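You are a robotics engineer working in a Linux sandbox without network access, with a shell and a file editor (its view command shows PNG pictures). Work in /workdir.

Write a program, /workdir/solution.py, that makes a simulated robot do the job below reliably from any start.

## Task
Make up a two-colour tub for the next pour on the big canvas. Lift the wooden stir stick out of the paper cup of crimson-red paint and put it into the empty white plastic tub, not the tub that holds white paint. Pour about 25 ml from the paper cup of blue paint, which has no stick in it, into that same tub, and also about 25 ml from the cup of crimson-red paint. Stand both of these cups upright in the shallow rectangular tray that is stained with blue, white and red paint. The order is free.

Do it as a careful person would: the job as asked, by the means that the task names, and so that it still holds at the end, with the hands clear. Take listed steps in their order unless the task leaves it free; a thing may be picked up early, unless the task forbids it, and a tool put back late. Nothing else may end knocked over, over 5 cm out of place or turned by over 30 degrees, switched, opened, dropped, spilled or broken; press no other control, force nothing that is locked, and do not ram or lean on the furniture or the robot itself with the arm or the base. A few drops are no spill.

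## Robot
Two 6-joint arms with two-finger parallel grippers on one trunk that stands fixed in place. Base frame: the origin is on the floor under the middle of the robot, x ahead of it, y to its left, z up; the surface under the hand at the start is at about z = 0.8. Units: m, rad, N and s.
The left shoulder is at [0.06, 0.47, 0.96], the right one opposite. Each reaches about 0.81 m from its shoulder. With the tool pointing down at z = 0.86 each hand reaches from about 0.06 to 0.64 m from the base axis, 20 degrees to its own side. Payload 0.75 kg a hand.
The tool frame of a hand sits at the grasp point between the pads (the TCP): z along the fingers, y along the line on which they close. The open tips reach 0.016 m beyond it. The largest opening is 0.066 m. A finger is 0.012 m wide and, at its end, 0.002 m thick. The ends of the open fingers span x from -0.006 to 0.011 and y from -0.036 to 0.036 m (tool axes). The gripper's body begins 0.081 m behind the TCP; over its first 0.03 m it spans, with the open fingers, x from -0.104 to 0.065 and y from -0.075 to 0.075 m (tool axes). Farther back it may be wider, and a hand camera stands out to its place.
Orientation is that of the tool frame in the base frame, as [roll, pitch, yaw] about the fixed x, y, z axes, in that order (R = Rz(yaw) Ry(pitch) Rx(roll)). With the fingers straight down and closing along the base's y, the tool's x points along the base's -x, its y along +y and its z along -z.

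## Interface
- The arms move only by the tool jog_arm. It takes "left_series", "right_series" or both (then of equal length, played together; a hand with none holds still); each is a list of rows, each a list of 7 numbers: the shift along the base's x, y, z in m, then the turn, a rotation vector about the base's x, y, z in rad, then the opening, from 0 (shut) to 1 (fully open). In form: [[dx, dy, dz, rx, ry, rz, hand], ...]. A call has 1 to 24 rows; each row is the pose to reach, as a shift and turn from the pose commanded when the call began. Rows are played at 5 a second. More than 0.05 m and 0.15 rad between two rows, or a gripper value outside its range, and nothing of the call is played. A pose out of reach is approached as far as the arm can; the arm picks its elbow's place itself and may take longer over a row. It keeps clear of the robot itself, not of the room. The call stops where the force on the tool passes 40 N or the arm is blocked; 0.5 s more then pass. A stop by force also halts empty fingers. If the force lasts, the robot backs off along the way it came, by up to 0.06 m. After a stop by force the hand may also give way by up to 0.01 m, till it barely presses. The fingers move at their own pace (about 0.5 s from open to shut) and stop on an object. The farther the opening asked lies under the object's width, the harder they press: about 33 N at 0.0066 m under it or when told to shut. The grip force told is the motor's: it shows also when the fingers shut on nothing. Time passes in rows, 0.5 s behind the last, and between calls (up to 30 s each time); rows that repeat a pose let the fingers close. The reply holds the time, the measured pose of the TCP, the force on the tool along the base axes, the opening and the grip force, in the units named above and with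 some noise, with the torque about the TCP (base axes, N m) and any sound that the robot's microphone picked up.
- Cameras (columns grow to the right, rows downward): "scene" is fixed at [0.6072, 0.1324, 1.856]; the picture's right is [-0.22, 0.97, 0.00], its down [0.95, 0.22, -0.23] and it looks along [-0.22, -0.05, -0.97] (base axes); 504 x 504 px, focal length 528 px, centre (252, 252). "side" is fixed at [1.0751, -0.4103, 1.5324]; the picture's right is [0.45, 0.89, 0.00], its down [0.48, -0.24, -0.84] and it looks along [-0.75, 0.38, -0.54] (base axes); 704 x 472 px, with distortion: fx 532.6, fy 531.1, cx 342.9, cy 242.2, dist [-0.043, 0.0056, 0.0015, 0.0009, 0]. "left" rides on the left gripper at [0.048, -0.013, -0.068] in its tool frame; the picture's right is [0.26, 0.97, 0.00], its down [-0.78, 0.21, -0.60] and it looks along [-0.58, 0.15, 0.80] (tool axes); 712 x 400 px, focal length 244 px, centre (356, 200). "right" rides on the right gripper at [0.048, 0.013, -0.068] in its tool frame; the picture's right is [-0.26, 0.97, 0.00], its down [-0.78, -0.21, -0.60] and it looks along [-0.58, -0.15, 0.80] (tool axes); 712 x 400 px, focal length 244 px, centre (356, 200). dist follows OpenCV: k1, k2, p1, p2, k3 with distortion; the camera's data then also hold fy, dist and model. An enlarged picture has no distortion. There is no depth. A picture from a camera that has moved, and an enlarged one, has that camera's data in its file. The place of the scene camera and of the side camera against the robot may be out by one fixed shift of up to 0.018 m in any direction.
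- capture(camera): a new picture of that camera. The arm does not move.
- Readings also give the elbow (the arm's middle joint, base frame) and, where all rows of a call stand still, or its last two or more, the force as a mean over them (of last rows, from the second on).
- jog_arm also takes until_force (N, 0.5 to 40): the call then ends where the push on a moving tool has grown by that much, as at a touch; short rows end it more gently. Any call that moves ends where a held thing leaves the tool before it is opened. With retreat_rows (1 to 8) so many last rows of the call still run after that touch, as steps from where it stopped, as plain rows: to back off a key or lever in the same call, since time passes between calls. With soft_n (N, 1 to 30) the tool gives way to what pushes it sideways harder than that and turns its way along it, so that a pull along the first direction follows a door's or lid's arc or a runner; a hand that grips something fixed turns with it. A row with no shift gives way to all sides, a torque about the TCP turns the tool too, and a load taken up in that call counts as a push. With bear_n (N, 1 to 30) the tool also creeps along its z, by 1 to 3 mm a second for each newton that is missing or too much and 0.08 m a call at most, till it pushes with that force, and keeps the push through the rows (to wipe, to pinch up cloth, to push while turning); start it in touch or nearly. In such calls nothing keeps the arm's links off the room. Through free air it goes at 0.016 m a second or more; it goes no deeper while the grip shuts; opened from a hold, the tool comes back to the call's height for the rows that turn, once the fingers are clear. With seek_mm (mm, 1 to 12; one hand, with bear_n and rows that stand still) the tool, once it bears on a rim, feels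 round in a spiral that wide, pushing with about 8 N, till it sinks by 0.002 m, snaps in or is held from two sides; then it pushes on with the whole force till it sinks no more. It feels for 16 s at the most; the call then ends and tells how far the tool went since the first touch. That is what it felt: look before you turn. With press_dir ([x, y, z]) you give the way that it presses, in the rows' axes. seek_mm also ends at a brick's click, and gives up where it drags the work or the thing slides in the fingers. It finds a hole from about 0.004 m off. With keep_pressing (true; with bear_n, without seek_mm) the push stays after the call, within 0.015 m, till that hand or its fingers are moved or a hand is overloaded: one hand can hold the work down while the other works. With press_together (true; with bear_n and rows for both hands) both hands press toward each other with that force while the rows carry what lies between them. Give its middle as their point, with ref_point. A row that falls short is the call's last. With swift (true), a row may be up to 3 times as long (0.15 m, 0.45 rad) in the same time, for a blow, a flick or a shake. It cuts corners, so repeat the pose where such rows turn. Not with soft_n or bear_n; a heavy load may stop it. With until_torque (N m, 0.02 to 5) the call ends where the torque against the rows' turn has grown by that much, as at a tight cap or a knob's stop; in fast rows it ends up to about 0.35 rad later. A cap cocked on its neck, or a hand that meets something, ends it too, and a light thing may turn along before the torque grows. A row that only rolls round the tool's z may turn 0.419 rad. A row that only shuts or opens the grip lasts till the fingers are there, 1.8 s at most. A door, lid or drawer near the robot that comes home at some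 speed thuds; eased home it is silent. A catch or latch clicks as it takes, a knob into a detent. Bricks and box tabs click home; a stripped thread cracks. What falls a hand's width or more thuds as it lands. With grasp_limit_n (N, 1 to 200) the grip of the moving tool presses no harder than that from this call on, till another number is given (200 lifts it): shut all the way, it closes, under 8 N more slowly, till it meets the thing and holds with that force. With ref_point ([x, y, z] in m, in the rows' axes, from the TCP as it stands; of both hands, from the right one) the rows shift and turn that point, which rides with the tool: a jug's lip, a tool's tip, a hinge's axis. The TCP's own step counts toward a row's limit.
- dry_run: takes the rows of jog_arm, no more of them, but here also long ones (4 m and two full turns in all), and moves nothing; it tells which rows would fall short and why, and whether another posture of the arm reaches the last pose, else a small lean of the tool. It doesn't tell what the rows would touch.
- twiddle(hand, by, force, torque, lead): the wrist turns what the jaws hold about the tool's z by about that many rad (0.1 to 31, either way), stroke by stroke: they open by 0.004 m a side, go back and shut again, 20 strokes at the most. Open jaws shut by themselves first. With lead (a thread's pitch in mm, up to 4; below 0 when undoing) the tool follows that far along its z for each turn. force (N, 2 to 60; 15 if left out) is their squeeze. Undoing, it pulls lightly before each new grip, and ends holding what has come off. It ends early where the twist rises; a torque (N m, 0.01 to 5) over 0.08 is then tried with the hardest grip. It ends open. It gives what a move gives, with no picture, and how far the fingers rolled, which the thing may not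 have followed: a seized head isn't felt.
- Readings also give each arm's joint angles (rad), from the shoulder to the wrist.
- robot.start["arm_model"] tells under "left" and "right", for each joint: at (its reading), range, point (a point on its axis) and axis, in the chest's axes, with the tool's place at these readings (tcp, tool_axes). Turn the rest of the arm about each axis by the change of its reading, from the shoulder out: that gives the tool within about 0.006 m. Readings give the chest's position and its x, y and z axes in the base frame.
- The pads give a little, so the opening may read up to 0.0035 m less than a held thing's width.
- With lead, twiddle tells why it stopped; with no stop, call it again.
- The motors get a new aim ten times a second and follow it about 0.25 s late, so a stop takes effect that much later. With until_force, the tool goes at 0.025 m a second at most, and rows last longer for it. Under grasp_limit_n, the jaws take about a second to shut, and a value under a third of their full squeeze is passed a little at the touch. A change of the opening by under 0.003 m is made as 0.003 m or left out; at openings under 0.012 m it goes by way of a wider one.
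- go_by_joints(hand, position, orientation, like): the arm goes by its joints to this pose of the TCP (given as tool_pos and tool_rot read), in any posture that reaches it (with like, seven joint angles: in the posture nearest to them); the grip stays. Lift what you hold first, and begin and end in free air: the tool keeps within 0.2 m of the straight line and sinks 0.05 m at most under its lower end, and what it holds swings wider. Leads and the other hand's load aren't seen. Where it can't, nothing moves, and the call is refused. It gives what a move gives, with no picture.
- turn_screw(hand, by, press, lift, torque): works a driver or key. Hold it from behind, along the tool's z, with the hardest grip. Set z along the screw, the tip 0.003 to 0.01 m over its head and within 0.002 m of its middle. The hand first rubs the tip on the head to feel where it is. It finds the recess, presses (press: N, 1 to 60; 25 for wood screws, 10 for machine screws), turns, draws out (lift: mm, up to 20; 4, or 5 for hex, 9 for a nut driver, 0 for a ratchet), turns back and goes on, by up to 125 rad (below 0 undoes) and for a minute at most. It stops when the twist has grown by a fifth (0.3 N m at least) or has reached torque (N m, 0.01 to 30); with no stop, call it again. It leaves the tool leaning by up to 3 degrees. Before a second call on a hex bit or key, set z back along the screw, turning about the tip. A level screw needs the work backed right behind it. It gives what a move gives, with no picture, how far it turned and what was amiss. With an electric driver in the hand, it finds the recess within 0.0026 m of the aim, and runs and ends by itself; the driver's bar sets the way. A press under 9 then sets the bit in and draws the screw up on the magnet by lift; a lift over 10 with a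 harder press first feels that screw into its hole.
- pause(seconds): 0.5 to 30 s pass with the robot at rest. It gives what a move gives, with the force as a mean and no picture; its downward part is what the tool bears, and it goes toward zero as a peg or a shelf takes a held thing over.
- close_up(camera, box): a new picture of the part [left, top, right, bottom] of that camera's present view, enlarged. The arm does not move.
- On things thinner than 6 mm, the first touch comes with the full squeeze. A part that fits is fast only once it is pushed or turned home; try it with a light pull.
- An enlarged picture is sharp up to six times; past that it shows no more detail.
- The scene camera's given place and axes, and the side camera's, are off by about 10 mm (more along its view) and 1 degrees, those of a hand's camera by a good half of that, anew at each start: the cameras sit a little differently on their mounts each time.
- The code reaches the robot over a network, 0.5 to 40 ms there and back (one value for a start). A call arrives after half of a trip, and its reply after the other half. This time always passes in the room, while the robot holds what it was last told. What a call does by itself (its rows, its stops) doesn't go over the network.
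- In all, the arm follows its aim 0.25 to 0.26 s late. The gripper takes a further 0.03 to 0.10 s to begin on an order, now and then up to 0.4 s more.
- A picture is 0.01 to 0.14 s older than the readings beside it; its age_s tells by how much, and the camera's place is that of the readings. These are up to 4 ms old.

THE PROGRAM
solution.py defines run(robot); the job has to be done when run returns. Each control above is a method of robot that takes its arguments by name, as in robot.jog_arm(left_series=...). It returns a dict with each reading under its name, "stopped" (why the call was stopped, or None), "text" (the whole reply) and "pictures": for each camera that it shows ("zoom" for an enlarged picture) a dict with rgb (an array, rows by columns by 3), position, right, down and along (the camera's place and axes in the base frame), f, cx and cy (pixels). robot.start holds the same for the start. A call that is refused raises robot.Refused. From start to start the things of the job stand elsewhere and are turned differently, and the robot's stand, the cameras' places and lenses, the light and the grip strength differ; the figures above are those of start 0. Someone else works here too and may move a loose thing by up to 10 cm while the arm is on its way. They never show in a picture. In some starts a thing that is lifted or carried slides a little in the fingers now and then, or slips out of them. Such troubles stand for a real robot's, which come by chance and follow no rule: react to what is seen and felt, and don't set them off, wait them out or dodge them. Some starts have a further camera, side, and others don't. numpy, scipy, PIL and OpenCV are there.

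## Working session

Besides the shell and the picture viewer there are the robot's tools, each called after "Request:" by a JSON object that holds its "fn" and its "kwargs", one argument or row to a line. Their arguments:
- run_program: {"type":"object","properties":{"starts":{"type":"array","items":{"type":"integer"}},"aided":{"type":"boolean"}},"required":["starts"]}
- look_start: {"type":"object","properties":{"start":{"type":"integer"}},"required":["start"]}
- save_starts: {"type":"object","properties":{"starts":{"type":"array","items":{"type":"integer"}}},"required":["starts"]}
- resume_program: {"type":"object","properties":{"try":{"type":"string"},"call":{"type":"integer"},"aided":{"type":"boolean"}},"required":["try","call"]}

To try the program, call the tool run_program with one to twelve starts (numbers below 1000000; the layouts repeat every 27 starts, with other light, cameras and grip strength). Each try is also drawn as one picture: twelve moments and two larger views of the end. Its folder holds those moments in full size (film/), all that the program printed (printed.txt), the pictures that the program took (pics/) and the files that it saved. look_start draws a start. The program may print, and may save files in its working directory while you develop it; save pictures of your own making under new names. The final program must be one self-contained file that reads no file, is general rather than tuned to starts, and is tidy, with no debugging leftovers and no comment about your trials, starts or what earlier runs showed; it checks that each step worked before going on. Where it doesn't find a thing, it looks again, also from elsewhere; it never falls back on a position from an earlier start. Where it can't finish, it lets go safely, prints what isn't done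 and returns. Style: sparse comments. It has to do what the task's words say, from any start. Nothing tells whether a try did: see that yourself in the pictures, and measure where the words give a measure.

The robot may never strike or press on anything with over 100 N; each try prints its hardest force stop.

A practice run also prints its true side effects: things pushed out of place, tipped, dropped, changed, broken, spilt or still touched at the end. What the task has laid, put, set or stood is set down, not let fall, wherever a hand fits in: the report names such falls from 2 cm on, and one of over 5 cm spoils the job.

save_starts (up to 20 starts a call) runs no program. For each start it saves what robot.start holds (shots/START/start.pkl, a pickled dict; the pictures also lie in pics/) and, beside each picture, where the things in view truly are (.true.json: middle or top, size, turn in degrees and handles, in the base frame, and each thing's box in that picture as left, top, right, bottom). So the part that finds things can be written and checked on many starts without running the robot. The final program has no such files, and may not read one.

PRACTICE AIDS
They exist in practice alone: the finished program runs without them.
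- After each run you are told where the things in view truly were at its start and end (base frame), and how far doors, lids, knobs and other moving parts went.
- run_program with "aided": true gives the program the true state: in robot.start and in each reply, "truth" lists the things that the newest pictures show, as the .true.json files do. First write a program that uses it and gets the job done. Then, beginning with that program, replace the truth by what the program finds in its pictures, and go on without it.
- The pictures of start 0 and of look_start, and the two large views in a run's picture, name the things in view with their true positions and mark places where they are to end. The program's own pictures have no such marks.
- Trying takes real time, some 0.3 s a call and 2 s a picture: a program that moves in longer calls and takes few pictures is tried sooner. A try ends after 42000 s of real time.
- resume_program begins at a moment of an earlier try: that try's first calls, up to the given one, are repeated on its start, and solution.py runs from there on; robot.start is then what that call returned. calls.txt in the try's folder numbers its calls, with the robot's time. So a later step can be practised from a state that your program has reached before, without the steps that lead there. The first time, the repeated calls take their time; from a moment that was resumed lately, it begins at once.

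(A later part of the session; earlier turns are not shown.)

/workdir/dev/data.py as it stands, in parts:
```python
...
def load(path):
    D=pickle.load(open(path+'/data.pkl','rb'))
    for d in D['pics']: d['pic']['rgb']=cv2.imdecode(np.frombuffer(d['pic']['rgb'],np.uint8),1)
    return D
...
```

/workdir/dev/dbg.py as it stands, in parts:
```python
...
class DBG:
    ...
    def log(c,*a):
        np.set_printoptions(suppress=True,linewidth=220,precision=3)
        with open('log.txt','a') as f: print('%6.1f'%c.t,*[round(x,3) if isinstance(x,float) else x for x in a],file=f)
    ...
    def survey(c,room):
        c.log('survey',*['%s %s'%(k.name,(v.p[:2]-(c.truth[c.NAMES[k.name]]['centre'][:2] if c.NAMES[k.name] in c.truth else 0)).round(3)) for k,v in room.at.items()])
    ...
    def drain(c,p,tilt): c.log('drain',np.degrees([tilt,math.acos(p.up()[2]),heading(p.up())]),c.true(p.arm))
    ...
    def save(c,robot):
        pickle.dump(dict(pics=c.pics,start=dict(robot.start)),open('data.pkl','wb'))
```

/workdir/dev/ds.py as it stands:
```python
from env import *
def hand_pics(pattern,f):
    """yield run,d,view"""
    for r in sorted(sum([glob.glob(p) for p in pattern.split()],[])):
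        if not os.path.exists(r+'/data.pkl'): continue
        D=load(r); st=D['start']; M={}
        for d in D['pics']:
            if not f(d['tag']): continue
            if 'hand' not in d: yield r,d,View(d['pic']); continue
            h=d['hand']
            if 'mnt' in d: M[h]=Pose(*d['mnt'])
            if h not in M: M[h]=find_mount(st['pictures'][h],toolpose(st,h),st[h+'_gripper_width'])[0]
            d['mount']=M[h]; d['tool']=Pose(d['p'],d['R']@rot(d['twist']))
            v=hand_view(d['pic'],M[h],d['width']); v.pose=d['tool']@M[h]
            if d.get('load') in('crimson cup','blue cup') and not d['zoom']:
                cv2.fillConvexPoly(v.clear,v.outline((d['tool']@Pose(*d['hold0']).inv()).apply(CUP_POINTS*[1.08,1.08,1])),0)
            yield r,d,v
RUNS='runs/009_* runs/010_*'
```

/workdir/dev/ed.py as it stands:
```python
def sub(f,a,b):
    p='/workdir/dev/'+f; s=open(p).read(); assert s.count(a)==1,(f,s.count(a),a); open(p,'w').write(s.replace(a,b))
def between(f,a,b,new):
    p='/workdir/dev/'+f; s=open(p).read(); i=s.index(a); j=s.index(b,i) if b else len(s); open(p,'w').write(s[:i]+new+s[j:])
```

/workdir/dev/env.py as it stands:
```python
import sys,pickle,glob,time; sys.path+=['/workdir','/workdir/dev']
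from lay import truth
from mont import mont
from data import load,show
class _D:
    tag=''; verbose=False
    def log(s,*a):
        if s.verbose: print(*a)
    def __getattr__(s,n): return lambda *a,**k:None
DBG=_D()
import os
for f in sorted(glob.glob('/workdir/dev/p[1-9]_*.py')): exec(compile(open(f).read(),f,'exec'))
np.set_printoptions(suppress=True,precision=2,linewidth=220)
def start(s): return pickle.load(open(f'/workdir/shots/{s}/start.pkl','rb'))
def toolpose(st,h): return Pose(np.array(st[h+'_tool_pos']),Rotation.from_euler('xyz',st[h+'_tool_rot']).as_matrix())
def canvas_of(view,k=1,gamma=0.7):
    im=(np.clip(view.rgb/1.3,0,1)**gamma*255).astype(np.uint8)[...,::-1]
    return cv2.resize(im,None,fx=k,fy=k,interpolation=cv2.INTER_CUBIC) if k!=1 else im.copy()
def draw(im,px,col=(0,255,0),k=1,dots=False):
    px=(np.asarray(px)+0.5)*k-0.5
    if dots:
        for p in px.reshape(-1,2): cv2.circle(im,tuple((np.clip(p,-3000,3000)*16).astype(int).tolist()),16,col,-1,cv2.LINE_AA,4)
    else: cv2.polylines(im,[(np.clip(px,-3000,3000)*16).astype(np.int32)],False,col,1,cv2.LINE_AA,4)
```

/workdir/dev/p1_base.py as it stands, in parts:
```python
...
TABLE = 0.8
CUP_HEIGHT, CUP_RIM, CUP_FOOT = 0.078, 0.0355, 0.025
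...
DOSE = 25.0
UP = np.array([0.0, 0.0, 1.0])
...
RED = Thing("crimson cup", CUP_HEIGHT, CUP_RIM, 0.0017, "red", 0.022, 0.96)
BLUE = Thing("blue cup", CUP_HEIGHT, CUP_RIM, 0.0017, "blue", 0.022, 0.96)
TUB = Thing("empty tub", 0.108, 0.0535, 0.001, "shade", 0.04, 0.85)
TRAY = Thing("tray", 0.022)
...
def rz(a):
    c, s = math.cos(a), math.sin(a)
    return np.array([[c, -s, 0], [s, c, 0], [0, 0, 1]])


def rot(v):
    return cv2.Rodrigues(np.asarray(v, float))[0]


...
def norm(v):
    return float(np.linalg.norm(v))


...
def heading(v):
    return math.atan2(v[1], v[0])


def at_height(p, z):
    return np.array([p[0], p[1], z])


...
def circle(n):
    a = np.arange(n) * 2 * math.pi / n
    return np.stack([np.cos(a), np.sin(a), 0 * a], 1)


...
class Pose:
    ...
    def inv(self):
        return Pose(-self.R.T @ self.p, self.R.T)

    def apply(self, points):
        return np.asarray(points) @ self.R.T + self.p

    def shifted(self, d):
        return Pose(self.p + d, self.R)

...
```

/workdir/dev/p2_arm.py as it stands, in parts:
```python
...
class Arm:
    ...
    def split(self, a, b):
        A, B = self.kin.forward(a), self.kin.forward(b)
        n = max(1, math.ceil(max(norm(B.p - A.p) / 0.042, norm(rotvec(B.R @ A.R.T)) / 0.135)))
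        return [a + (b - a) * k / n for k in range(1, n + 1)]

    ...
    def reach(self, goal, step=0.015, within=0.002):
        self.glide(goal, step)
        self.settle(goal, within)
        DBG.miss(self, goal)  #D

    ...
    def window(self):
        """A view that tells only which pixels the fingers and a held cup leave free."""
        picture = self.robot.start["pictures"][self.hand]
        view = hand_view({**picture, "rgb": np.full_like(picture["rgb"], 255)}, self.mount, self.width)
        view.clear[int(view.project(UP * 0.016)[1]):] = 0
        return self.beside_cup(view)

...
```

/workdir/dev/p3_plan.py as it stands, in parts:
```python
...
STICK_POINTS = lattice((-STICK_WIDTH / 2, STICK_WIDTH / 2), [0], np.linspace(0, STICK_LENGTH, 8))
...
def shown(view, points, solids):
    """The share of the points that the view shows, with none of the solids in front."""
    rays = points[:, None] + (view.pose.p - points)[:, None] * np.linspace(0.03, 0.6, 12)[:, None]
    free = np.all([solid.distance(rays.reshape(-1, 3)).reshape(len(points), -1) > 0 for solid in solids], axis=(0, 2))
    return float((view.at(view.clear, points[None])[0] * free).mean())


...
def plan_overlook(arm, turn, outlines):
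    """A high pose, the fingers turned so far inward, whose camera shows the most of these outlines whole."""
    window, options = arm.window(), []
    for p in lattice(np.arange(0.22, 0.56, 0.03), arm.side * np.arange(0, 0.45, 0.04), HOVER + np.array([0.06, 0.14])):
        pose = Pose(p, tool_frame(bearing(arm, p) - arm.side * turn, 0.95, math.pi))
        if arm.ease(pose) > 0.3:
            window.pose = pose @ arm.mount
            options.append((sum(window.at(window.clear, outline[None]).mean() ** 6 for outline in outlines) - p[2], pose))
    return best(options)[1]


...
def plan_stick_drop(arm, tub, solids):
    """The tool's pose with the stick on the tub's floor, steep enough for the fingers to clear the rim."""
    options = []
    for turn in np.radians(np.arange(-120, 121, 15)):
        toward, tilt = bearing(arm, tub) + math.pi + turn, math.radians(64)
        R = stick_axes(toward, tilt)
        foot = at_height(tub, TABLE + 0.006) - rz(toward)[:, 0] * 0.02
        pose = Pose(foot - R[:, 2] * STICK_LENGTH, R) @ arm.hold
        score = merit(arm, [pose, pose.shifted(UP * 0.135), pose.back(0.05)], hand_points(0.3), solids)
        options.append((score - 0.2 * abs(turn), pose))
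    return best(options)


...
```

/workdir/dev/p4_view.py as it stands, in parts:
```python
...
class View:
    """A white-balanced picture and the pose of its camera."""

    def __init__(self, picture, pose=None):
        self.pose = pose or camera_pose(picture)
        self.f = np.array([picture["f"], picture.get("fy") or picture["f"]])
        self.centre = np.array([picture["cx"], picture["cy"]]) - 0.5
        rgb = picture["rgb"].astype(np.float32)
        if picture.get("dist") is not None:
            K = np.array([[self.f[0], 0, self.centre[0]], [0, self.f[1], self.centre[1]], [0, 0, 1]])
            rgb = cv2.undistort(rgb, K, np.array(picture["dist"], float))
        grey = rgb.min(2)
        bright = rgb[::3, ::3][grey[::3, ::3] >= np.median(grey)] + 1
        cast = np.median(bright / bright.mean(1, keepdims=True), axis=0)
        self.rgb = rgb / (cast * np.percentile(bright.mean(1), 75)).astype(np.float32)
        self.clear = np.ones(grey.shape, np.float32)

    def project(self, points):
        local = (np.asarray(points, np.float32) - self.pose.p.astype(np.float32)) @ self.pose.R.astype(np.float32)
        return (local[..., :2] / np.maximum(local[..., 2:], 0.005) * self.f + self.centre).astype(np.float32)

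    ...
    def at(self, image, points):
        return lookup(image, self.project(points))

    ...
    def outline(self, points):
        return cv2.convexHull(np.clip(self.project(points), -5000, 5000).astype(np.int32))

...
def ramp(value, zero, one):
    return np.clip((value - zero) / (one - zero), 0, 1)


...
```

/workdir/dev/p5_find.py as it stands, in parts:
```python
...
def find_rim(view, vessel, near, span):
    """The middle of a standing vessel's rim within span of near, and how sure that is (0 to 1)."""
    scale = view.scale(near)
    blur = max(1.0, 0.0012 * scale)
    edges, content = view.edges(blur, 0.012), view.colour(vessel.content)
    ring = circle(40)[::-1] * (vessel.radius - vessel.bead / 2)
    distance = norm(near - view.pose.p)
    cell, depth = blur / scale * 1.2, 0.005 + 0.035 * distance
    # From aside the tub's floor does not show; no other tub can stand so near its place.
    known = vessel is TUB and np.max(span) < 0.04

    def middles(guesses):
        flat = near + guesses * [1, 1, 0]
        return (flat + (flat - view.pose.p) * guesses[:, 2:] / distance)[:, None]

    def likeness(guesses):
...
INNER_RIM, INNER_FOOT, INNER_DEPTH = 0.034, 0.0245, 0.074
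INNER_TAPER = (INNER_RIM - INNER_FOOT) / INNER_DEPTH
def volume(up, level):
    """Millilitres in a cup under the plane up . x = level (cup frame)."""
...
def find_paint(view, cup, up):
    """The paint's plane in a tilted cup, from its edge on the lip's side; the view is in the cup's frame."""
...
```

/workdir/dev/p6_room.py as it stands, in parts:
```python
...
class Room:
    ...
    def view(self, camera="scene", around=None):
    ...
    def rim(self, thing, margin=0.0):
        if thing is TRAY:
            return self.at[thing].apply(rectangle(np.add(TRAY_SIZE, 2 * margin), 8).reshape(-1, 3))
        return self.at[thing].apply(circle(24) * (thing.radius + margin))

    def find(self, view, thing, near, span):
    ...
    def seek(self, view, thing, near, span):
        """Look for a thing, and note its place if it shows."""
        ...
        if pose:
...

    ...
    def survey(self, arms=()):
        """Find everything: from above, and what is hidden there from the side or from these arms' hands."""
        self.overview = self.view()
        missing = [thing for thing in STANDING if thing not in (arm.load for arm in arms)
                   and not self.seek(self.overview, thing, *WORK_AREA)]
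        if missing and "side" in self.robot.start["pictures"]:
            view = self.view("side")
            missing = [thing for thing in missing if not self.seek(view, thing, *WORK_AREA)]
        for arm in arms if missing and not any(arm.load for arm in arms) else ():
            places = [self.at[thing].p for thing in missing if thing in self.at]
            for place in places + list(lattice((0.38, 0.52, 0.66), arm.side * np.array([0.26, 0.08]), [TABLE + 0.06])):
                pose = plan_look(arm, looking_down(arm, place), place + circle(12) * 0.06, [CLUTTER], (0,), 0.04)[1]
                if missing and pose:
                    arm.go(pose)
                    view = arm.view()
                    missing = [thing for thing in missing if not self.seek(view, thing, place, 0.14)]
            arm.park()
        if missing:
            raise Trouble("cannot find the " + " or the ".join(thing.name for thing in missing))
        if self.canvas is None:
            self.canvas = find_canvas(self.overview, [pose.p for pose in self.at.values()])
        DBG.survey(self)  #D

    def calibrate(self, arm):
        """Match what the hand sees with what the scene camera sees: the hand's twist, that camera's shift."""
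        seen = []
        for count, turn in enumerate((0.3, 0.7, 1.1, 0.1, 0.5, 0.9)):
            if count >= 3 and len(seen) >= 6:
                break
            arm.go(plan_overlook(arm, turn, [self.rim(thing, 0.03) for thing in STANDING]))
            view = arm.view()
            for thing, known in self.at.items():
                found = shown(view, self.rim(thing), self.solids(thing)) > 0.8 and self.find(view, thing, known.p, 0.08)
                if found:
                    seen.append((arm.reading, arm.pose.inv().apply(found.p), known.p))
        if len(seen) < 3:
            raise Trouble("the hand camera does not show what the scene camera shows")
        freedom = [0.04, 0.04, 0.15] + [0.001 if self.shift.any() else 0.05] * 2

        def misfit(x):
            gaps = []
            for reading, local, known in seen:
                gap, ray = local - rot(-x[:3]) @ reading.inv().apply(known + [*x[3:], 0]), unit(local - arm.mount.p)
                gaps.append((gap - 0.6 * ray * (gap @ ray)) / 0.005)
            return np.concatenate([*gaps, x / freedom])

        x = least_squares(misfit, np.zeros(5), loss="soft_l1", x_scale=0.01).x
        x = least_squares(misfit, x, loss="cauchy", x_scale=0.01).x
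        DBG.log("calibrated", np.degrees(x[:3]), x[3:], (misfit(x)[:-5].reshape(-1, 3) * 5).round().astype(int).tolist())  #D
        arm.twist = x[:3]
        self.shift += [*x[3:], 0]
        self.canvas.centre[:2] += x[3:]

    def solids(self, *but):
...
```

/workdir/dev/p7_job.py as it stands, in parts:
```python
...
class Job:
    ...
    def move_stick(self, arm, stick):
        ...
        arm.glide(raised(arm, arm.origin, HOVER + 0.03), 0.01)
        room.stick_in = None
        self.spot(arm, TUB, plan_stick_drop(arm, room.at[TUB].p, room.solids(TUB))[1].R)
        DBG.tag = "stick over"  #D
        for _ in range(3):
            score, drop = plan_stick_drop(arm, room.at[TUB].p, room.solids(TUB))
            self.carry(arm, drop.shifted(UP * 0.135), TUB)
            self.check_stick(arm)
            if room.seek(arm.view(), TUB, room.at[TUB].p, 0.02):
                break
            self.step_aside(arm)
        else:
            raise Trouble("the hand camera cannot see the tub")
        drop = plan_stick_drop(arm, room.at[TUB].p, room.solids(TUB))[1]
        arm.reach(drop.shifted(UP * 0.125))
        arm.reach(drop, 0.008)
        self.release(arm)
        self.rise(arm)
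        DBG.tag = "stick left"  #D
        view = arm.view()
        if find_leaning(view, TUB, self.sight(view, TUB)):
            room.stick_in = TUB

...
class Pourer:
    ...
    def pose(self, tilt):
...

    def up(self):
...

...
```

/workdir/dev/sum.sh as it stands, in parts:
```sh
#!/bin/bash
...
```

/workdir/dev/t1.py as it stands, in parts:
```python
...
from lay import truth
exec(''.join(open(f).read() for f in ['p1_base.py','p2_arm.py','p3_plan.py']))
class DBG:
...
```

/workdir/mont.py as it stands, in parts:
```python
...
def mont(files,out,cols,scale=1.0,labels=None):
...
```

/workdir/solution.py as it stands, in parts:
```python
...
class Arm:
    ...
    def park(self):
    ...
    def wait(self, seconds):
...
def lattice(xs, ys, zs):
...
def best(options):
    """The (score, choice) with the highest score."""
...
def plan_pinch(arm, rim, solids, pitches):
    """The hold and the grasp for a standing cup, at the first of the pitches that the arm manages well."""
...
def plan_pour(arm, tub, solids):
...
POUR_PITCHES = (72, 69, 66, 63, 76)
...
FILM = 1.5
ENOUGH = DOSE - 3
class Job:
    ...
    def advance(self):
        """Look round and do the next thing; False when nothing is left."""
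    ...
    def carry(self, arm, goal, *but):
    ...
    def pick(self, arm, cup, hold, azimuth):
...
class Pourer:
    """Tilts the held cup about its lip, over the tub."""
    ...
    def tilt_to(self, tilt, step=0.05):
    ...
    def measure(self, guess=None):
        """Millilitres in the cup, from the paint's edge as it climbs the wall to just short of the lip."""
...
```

```bash
cd /workdir && grep -n -A14 "relay" runs/023_start1/log.txt | sed -n 1,16p | cut -c1-130; grep -B3 -A3 "out of reach" runs/023_start2/log.txt | cut -c1-420; cat > dev/a.py <<'E'
from ds import *
ims=[]
for r,d,v in hand_pics('runs/023_start1',lambda t:True):
    if d.get('hand')=='right' and len(ims)<4:
        im=canvas_of(v)
        for n,th in (('used mixing tub',TUB),('blue paint cup',BLUE),('magenta paint cup',RED)):
            draw(im,v.project(at_height(d['truth'][n]['centre'],TABLE+th.height)+circle(24)*th.radius),dots=True)
        ims.append(im); print(d['p'],d['mount'].p)
for r,d,v in hand_pics('runs/023_start2',lambda t:t.startswith(('stick over','stick left'))):
    if 'hand' in d:
        im=canvas_of(v); draw(im,v.project(at_height(d['truth']['used mixing tub']['centre'],.908)+circle(24)*TUB.radius),dots=True)
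        if d['load']: draw(im,v.project((d['tool']@Pose(*d['hold0']).inv()).apply(STICK_POINTS)),(0,0,255),dots=True); print(d['truth']['magenta stir stick'],(d['tool']@Pose(*d['hold0']).inv()).apply(UP*.075))
        ims.append(im)
mont(ims[:4]+ims[-2:],'m1.png',2,.9)
E
python dev/a.py
```

```text
48: 107.4 relay right 0.65 68.637 [ 0.345 -0.075  0.878]
49- 118.3 find empty tub [0.379 0.04  0.907] 0.51 False
50- 118.3 find blue cup [0.394 0.071 0.857] 0.45 False
51- 121.1 find empty tub [0.394 0.038 0.906] 0.47 False
52- 121.1 find blue cup [0.396 0.055 0.879] 0.49 False
53- 124.8 find blue cup [0.387 0.016 0.885] 0.62 False
54- 129.6 find empty tub [0.384 0.056 0.904] 0.38 False
55- 129.6 find blue cup [0.392 0.053 0.874] 0.28 False
56- 133.0 find empty tub [0.39  0.039 0.906] 0.52 False
57- 133.0 find blue cup [0.402 0.046 0.88 ] 0.48 False
58- 136.1 find empty tub [0.392 0.042 0.904] 0.51 False
59- 136.1 find blue cup [0.379 0.082 0.86 ] 0.43 False
60- 136.1 TROUBLE the hand camera does not show what the scene camera shows
61- 139.7 find empty tub [0.358 0.114 0.89 ] 0.78 True
62- 139.7 find crimson cup [0.698 0.221 0.887] 0.95 True
--
 152.1 stand [ 0.345 -0.105  0.878] 0.995
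 155.5 hold stand w 0.005 sure 0.992 dp [-0.   0.1  0.2] dr [-0.1 -0.   0. ] ([0.348, -0.112, 0.879], 1)
 165.2 placed [ 0.346 -0.105  0.881] ([0.349, -0.11, 0.84], 1)
 167.0 REPLY ["right hand out of reach, approached as far as the arm can: row 1 (row 1: the arm can't take that pose from this posture; short by 0.0 m and 0.07 rad)"]
 176.5 find empty tub [0.374 0.096 0.854] 0.8 True
 176.5 find crimson cup [0.697 0.23  0.868] 0.97 True
 176.5 find blue cup [ 0.355 -0.113  0.847] 0.89 True
[ 0.4  -0.36  1.15] [ 0.04  0.01 -0.07]
[ 0.52 -0.4   1.15] [ 0.04  0.01 -0.07]
[ 0.49 -0.16  1.08] [ 0.04  0.01 -0.07]
[ 0.22 -0.44  1.16] [ 0.04  0.01 -0.07]
{'name': 'magenta stir stick', 'centre': [0.373, 0.102, 1.002], 'size': [0.15, 0.015, 0.002], 'yaw': 130.0, 'tilt': 65, 'foot_top_z': [0.934, 1.07]} [0.37 0.1  1.01]
{'name': 'magenta stir stick', 'centre': [0.373, 0.102, 1.002], 'size': [0.15, 0.015, 0.002], 'yaw': 130.0, 'tilt': 65, 'foot_top_z': [0.933, 1.07]} [0.37 0.1  1.01]
```

View /workdir/m1.png

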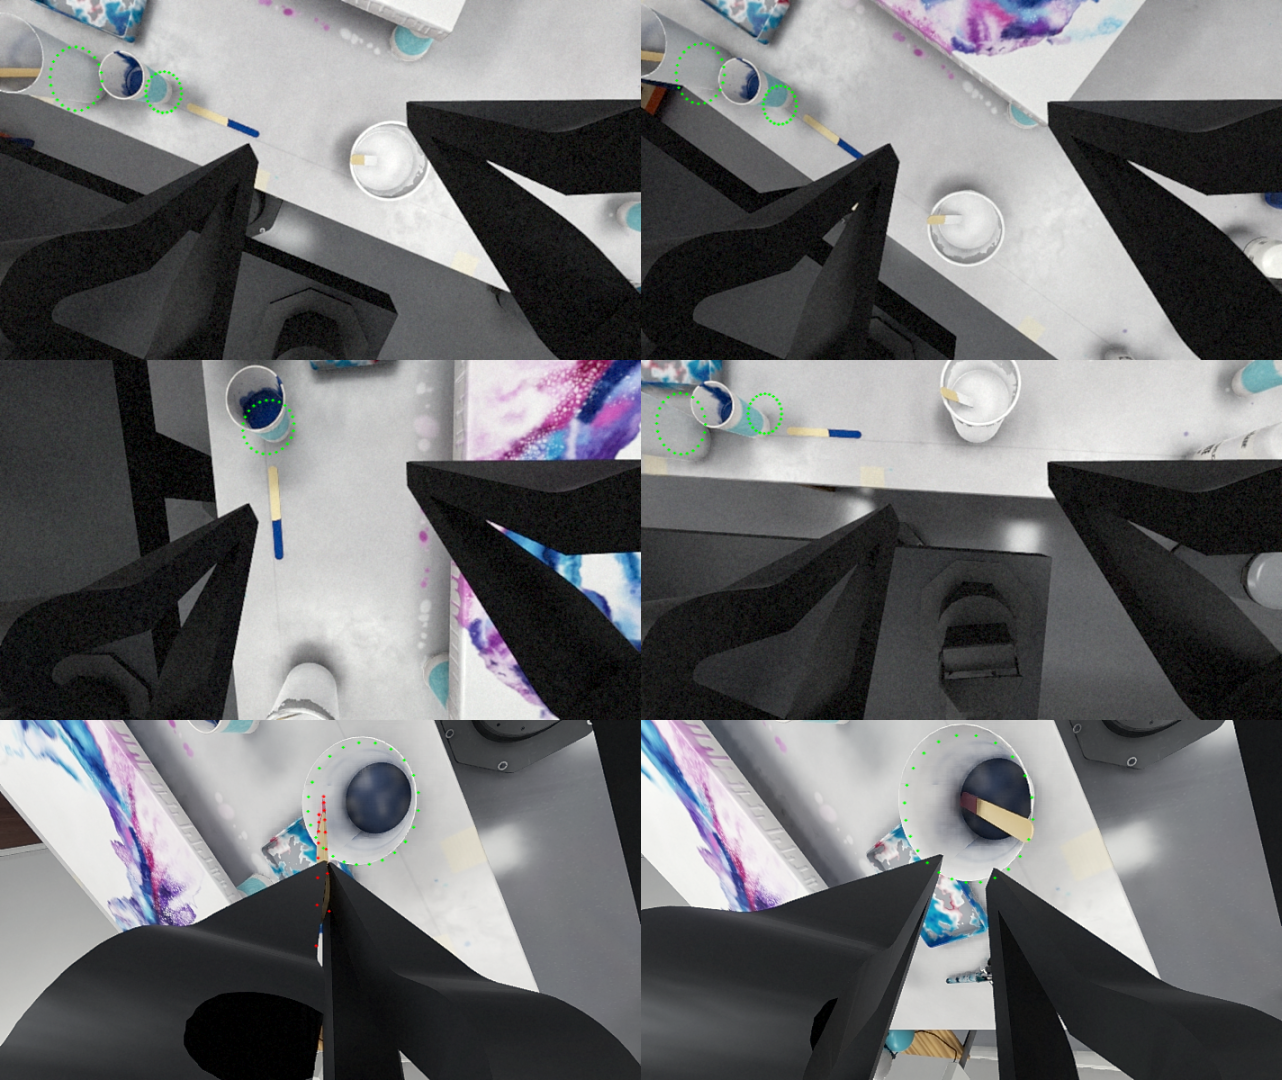

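```bash
cd /workdir && awk '$1>70 && $1<100' runs/023_start2/log.txt | cut -c1-170; awk '$2>78 && $2<99' runs/023_start2/calls.txt | tr '\n' ';'; echo; ls runs/023_start2 runs/023_start2/film | tr '\n' ' '; cat > dev/a.py <<'E'
from ds import *
for r in sorted(glob.glob('runs/023_*')+glob.glob('runs/013_*')):
    D=load(r); P=[d for d in D['pics'] if d['tag']=='stick over' and 'hand' in d]; Q=[d for d in D['pics'] if d['tag']=='stick left' and 'hand' in d]
    d=P[-1]; tool=Pose(d['p'],d['R']@rot(d['twist'])); s=tool@Pose(*d['hold0']).inv(); t=d['truth']['magenta stir stick']
    print(r[5:],'stick err',((np.array(t['centre'])-s.apply(UP*.075))*1000).round(),'tilt',t['tilt'],'dyaw %.0f'%(t['yaw']-np.degrees(heading(-s.R[:,2]))%180),'tub moved',((np.array(Q[-1]['truth']['used mixing tub']['centre'])-d['truth']['used mixing tub']['centre'])*1000).round()[:2], 'tub seen',[l.split('[')[1].split(']')[0] for l in open(r+'/log.txt') if 'find empty' in l and abs(float(l.split()[0])-d['t'])<.1],d['truth']['used mixing tub']['centre'][:2])
E
python dev/a.py
```

```text
  71.1 look empty tub 0.96
  76.2 find empty tub [0.377 0.089 0.916] 0.77 True
  77.5 in hand 1.0
  77.5 find empty tub [0.377 0.089 0.917] 0.74 True
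  91.6 MOVED used mixing tub [0.383, 0.083, 0.854] 80.0 -> [0.375, 0.094, 0.858] 79.0 6 stick over
  95.3 find empty tub [0.369 0.095 0.915] 0.7 True
  95.3 leaning empty tub [0.327 0.133 0.926] 138.0 1.0
32 79.0 s jog_arm;33 79.9 s jog_arm;34 80.9 s jog_arm;35 81.8 s jog_arm;36 86.5 s jog_arm;37 87.5 s jog_arm;38 88.4 s jog_arm;39 89.4 s jog_arm;40 90.3 s jog_arm;41 91.6 s jog_arm;42 93.6 s jog_arm;43 95.3 s jog_arm;44 95.4 s capture;
runs/023_start2: calls.txt data.pkl film film.png log.txt pics printed.txt solution.py  runs/023_start2/film: 00_0s.png 01_31s.png 02_69s.png 03_100s.png 04_126s.png 05_158s.png 06_189s.png 07_224s.png 08_294s.png 09_374s.png 10_464s.png 11_524s.png 013_start0 stick err [ 0. -0. -3.] tilt 63 dyaw -3 tub moved [ 1. -1.] tub seen ['0.381 0.214 0.912'] [0.38, 0.211]
013_start10 stick err [ 2.  9. -5.] tilt 66 dyaw 2 tub moved [ 5. -5.] tub seen ['0.346 0.163 0.917'] [0.344, 0.172]
013_start11 stick err [ 1. -3.  3.] tilt 62 dyaw -1 tub moved [0. 0.] tub seen ['0.341 0.262 0.91 '] [0.347, 0.26]
013_start12 stick err [-3. -3.  1.] tilt 63 dyaw -2 tub moved [0. 0.] tub seen ['0.34  0.21  0.909'] [0.344, 0.21]
013_start13 stick err [ 1. -2. -1.] tilt 64 dyaw -2 tub moved [0. 0.] tub seen ['0.356 0.135 0.911'] [0.357, 0.134]
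013_start5 stick err [ 1.  3. -3.] tilt 65 dyaw -2 tub moved [ 1. -1.] tub seen ['0.352 0.056 0.908'] [0.349, 0.062]
013_start8 stick err [-2. -3.  1.] tilt 62 dyaw -1 tub moved [0. 0.] tub seen ['0.355 0.154 0.903'] [0.349, 0.147]
013_start9 stick err [-0. -3.  5.] tilt 62 dyaw 3 tub moved [0. 0.] tub seen ['0.36  0.189 0.908'] [0.364, 0.182]
023_start1 stick err [ 5. -6.  3.] tilt 61 dyaw -1 tub moved [0. 0.] tub seen ['0.352 0.128 0.909'] [0.363, 0.124]
023_start10 stick err [ 2.  6. -7.] tilt 65 dyaw 0 tub moved [ 4. -2.] tub seen ['0.344 0.165 0.916'] [0.344, 0.172]
023_start12 stick err [-2. -3. -1.] tilt 63 dyaw -3 tub moved [1. 0.] tub seen ['0.342 0.209 0.91 '] [0.344, 0.21]
023_start2 stick err [ 3.  3. -7.] tilt 65 dyaw -0 tub moved [-5.  7.] tub seen ['0.377 0.089 0.917'] [0.377, 0.092]
023_start6 stick err [ 2. -2. -1.] tilt 64 dyaw 1 tub moved [0. 0.] tub seen ['0.336 0.099 0.912'] [0.345, 0.098]
023_start8 stick err [ 0. -1.  2.] tilt 63 dyaw 1 tub moved [0. 0.] tub seen ['0.36  0.147 0.907'] [0.353, 0.141]
```

```bash
cd /workdir && cat > dev/a.py <<'E'
from ed import *
sub('p3_plan.py','math.radians(64)','math.radians(66)')
sub('p3_plan.py','foot = at_height(tub, TABLE + 0.006) - rz(toward)[:, 0] * 0.02','foot = tub + UP * (0.007 - TUB.height) - rz(toward)[:, 0] * 0.02')
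sub('p7_job.py','''            if room.seek(arm.view(), TUB, room.at[TUB].p, 0.02):
                break
''','''            tub = room.seek(arm.view(), TUB, room.at[TUB].p, 0.02)
            if tub:
                break
''')
sub('p7_job.py','''        drop = plan_stick_drop(arm, room.at[TUB].p, room.solids(TUB))[1]
        arm.reach(drop.shifted''','''        drop = plan_stick_drop(arm, tub.p, room.solids(TUB))[1]
        arm.reach(drop.shifted''')
sub('p4_view.py','''        self.clear = np.ones(grey.shape, np.float32)
''','''        self.clear = np.ones(grey.shape, np.float32)
        self.doubt = 0.035
''')
sub('p4_view.py','"""A white-balanced picture and the pose of its camera."""','"""A white-balanced picture, the pose of its camera, and by what angle that pose may be off."""')
sub('p5_find.py','0.005 + 0.035 * distance','0.005 + view.doubt * distance')
sub('p6_room.py','''            view = arm.view()
            for thing, known in self.at.items():
                found = shown(view, self.rim(thing), self.solids(thing)) > 0.8 and self.find(view, thing, known.p, 0.08)
''','''            view = arm.view()
            view.doubt = 0.12
            for thing, known in self.at.items():
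                span = 0.03 + 0.16 * norm(known.p - view.pose.p)
                found = shown(view, self.rim(thing), self.solids(thing)) > 0.8 and self.find(view, thing, known.p, span)
''')
sub('p6_room.py','if len(seen) < 3:','if len(seen) < 2:')
sub('p3_plan.py','''            options.append((sum(window.at(window.clear, outline[None]).mean() ** 6 for outline in outlines) - p[2], pose))
''','''            worth = sum(window.at(window.clear, outline[None]).mean() ** 6
                        * ramp(norm(outline.mean(0) - window.pose.p), 0.6, 0.36) for outline in outlines)
            options.append((worth - p[2], pose))
''')
sub('p3_plan.py','whose camera shows the most of these outlines whole.','whose camera shows most outlines whole and near.')
E
python dev/a.py; cat > dev/pv.py <<'E'
from ds import *
# pv.py runs tag : paint fits
ims=[]
for r,d,v in hand_pics(sys.argv[1],lambda t:t.startswith(sys.argv[2])):
    if not d['zoom'] or 'hold' not in d: continue
    hold=Pose(*d['hold']); v.pose=hold@d['mount']; up=hold.R@d['tool'].R.T@UP; cup=RED if 'crim' in d['load'] else BLUE
    if up[2]>math.cos(float(sys.argv[3]) if len(sys.argv)>3 else .5): continue
    u,level,s=find_paint(v,cup,up); V=volume(u,level)
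    turns=heading(-u)+np.linspace(-1.2,1.2,25); ring=np.stack([np.cos(turns),np.sin(turns),0*turns],1); side=ring@u
    z=(level-INNER_RIM*side)/(u[2]+INNER_TAPER*side)
    im=canvas_of(v); draw(im,v.project(ring*(INNER_RIM+INNER_TAPER*z)[:,None]+z[:,None]*UP),dots=True); draw(im,v.project(circle(30)*(CUP_RIM-.00085)),(0,0,255),dots=True)
    x=int(v.project(np.zeros(3))[0]); im=im[:,max(0,x-330):x+170].copy()
    cv2.putText(im,'%s t%.0f tilt%.1f true%s V%.0f s%.2f'%(r[-7:],d['t'],np.degrees(np.arccos(u[2])),d['truth'].get('blue paint cup' if cup is BLUE else 'magenta paint cup',{}).get('tilt'),V,s),(5,15),0,.5,(0,0,255),1); ims.append(im)
mont(ims,'m1.png',3,1)
E
python dev/pv.py runs/023_start8 "pour blue"; awk '$1>150 && $1<262' runs/023_start8/log.txt | grep -v "find " | cut -c1-170
```

```text
 153.8 hold pour blue cup w 0.004 sure 0.984 dp [-0.2  0.1 -0.3] dr [-0.  -0.7  0. ] ([0.312, 0.127, 0.984], 46)
 153.8 paint [ 45.204  44.917 -86.078  52.571] 72.966 0.469
 153.8 floor [0.005 0.009] 0.98
 157.7 drain [ 60.604  60.574 -89.802] ([0.311, 0.127, 0.982], 62)
 199.4 hold pour blue cup w 0.004 sure 0.975 dp [-0.5 -0.9  2.1] dr [ 1.2 -2.8 -0. ] ([0.315, 0.126, 0.98], 53)
 199.4 paint [ 52.296  50.52  -85.187  56.836] 57.978 0.471
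 199.4 floor [ 0.02  -0.022] 0.61
 212.1 survey empty tub [0.004 0.003] crimson cup [0.002 0.007] blue cup [-0.03  -0.499] tray [0.007 0.008]
 212.1 pour 0.518
 212.1 look empty tub 0.95
 219.4 trust 28.436 0.279 7.362
 222.6 hold pour blue cup w 0.003 sure 0.952 dp [-0.1  0.  -0.3] dr [-0.7 -2.8  0. ] ([0.324, 0.132, 0.976], 4)
 222.6 trust 28.942 -0.226 10.111
 228.8 hold pour blue cup w 0.003 sure 0.972 dp [-0.2  0.2  0.2] dr [-0.1 -0.9  0. ] ([0.315, 0.129, 0.981], 24)
 228.8 paint [ 21.772  21.612 -77.265  56.875] 57.843 0.564
 235.5 hold pour blue cup w 0.003 sure 0.967 dp [-0.  -0.  -0.4] dr [0.  0.6 0. ] ([0.312, 0.127, 0.985], 51)
 235.5 paint [ 49.427  49.588 -87.085  57.013] 57.374 0.529
 235.5 floor [ 0.017 -0.02 ] 0.66
 248.0 hold pour blue cup w 0.003 sure 0.985 dp [-0.4 -0.4  0.8] dr [ 0.1 -4.6 -0. ] ([0.487, 0.454, 0.99], 4)
 248.0 survey empty tub [0.004 0.003] crimson cup [0.002 0.007] blue cup [-0.035 -0.5  ] tray [0.007 0.008]
 248.0 pour -1.002
 248.0 TROUBLE the tub is out of reach
```

View /workdir/m1.png

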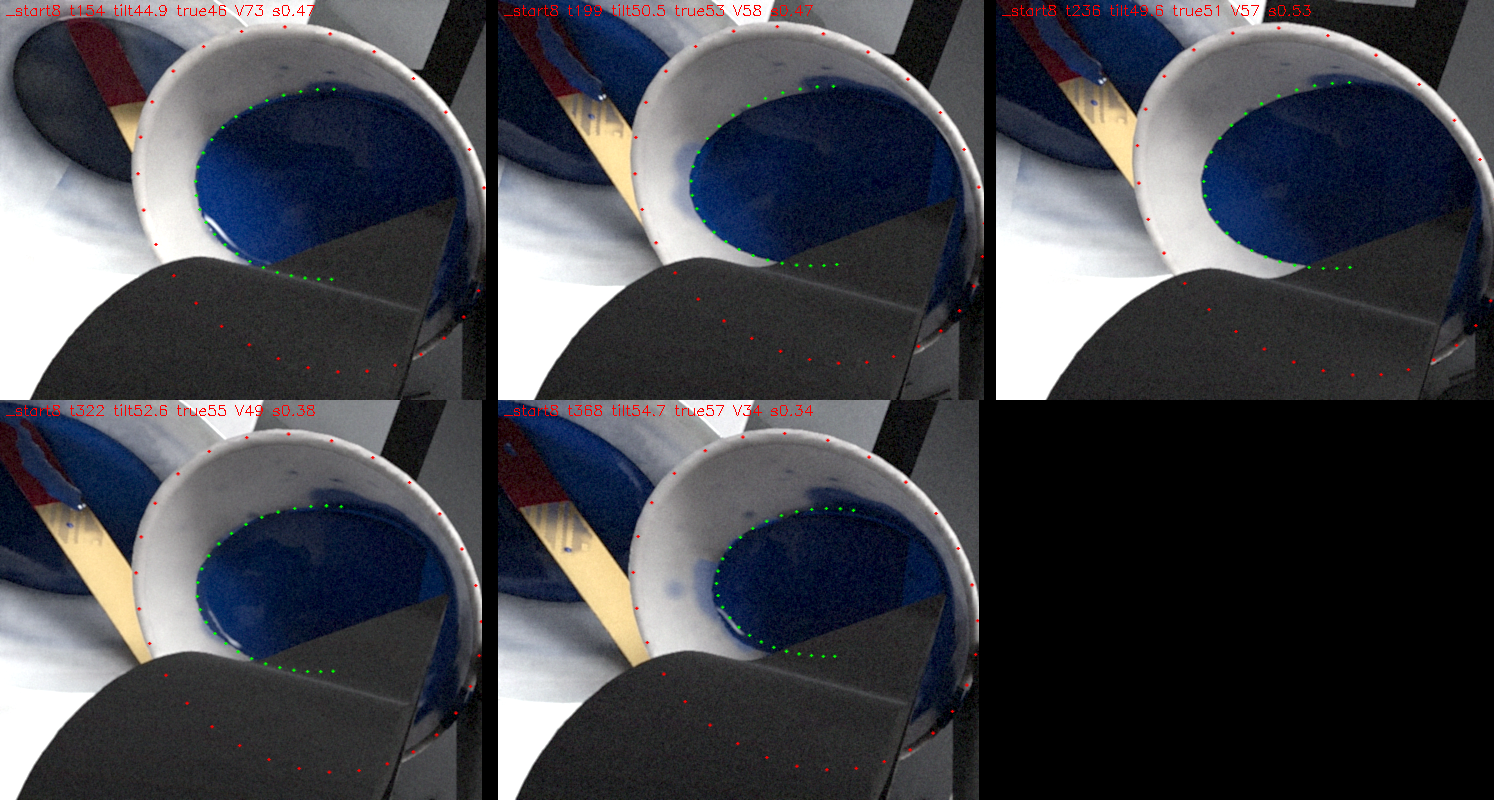

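```bash
cd /workdir && python dev/t_level.py 'runs/023_start8 runs/023_start10 runs/023_start12 runs/023_start2 runs/023_start6' | cut -c1-330; cat > dev/a.py <<'E'
from ds import *
ims=[]
for r,d,v in hand_pics('runs/023_start8',lambda t:True):
    if 'hand' in d and not d['zoom'] and d['load']=='blue cup' and (d['tag'].startswith(('pour','drained'))) :
        im=canvas_of(v)[:300,:520].copy(); cv2.putText(im,'%s t%.0f true%s'%(d['tag'],d['t'],d['truth']['blue paint cup'].get('tilt')),(5,15),0,.5,(0,0,255),1); ims.append(im)
mont(ims,'m1.png',3,1)
E
python dev/a.py
```

```text
runs/023_start10 blue cup: 23.6 ml poured|crimson cup: 18.4 ml poured|crimson cup: 23.9 ml poured|Done.|
  t94 z-104.2 0.0ml  t220 z-100.8 19.8ml  t387 z-97.1 41.7ml
runs/023_start12 blue cup: 21.9 ml poured|blue cup: 27.3 ml poured|cannot see how the crimson cup sits in the hand|the left arm was stopped: stopped in row 1 (left han
  t92 z-103.1 0.0ml  t272 z-98.6 26.7ml  t306 z-98.5 27.3ml  t473 z-94.8 49.6ml
runs/023_start2 the blue cup does not sit well in the fingers|blue cup: 22.9 ml poured|crimson cup: 12.7 ml poured|crimson cup: 23.2 ml poured|Done.|
  t100 z-102.3 0.0ml  t131 z-102.3 0.0ml  t176 z-102.4 -0.6ml  t224 z-102.3 0.0ml  t355 z-98.7 21.5ml  t521 z-96.9 32.4ml
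runs/023_start6 blue cup: 22.9 ml poured|crimson cup: 28.1 ml poured|Done.|
  t96 z-108.7 0.0ml  t125 z-108.9 -1.1ml  t169 z-108.7 0.0ml  t306 z-103.4 29.1ml  t434 z-99.7 49.8ml
runs/023_start8 blue cup: 13.5 ml poured|the tub is out of reach|blue cup: 28.5 ml poured|crimson cup: 28.7 ml poured|Done.|
  t110 z-102.7 0.0ml  t273 z-100.4 13.6ml  t401 z-97.8 29.2ml  t521 z-93.8 53.6ml
```

View /workdir/m1.png

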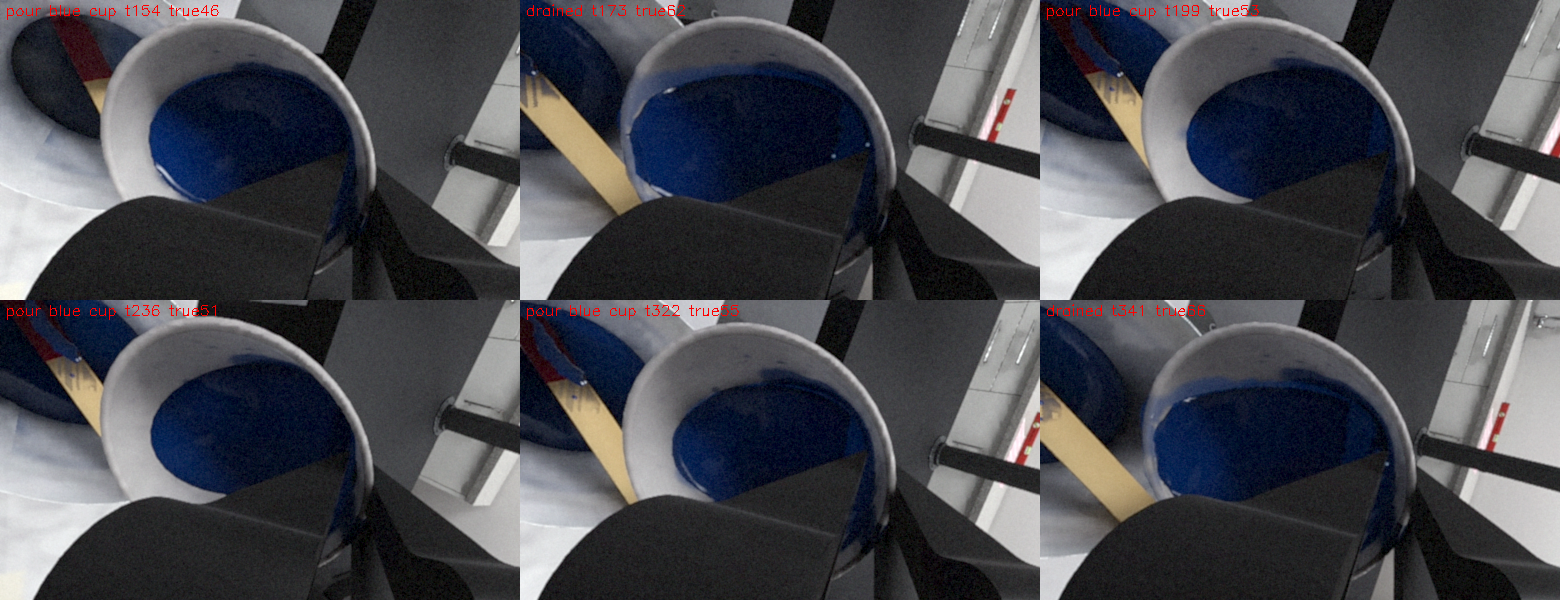

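```bash
cd /workdir
cat > dev/x_spill.py <<'E'

def run(robot):
    job=Job(robot); job.advance(); arm=job.arm; room=job.room; cup=BLUE
    arm.park(); room.survey(job.arms)
    try:
        score,(hold,az)=plan_pinch(arm,room.at[cup].p,room.solids(cup),POUR_PITCHES)
        job.pick(arm,cup,hold,az)
        tray=room.at[TRAY].p
        opts=[]
        for p in lattice((.36,.40,.44),np.arange(0.0,.4,.04),[.89]):
            if norm((p-room.at[TUB].p)[:2])>.125 and norm((p-tray)[:2])>.13:
                s,a=plan_pour(arm,p,room.solids(cup)); opts.append((min(s,.7)-norm(p-room.at[TUB].p),(p,a)))
        s,(p,a)=best(opts); p=at_height(p,.908)
        pr=Pourer(job,arm,p,a); DBG.tag='pour blue cup'
        job.carry(arm,pr.pose(0).shifted(UP*.02)); job.carry(arm,pr.pose(0))
        left=pr.measure(); poured=-FILM
        for k in range(3):
            total=left+poured; left=pr.drain(total-DOSE); poured=total-left; print('own %.1f left %.1f'%(poured,left))
            if poured>ENOUGH: break
        pr.tilt_to(0); arm.wait(30); print('again %.1f'%pr.measure(left))
    finally: DBG.save(robot)
E
cat dev/p1_base.py dev/dbg.py dev/p[2-9]_*.py dev/x_spill.py > solution.py
```

```text
(no output)
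```

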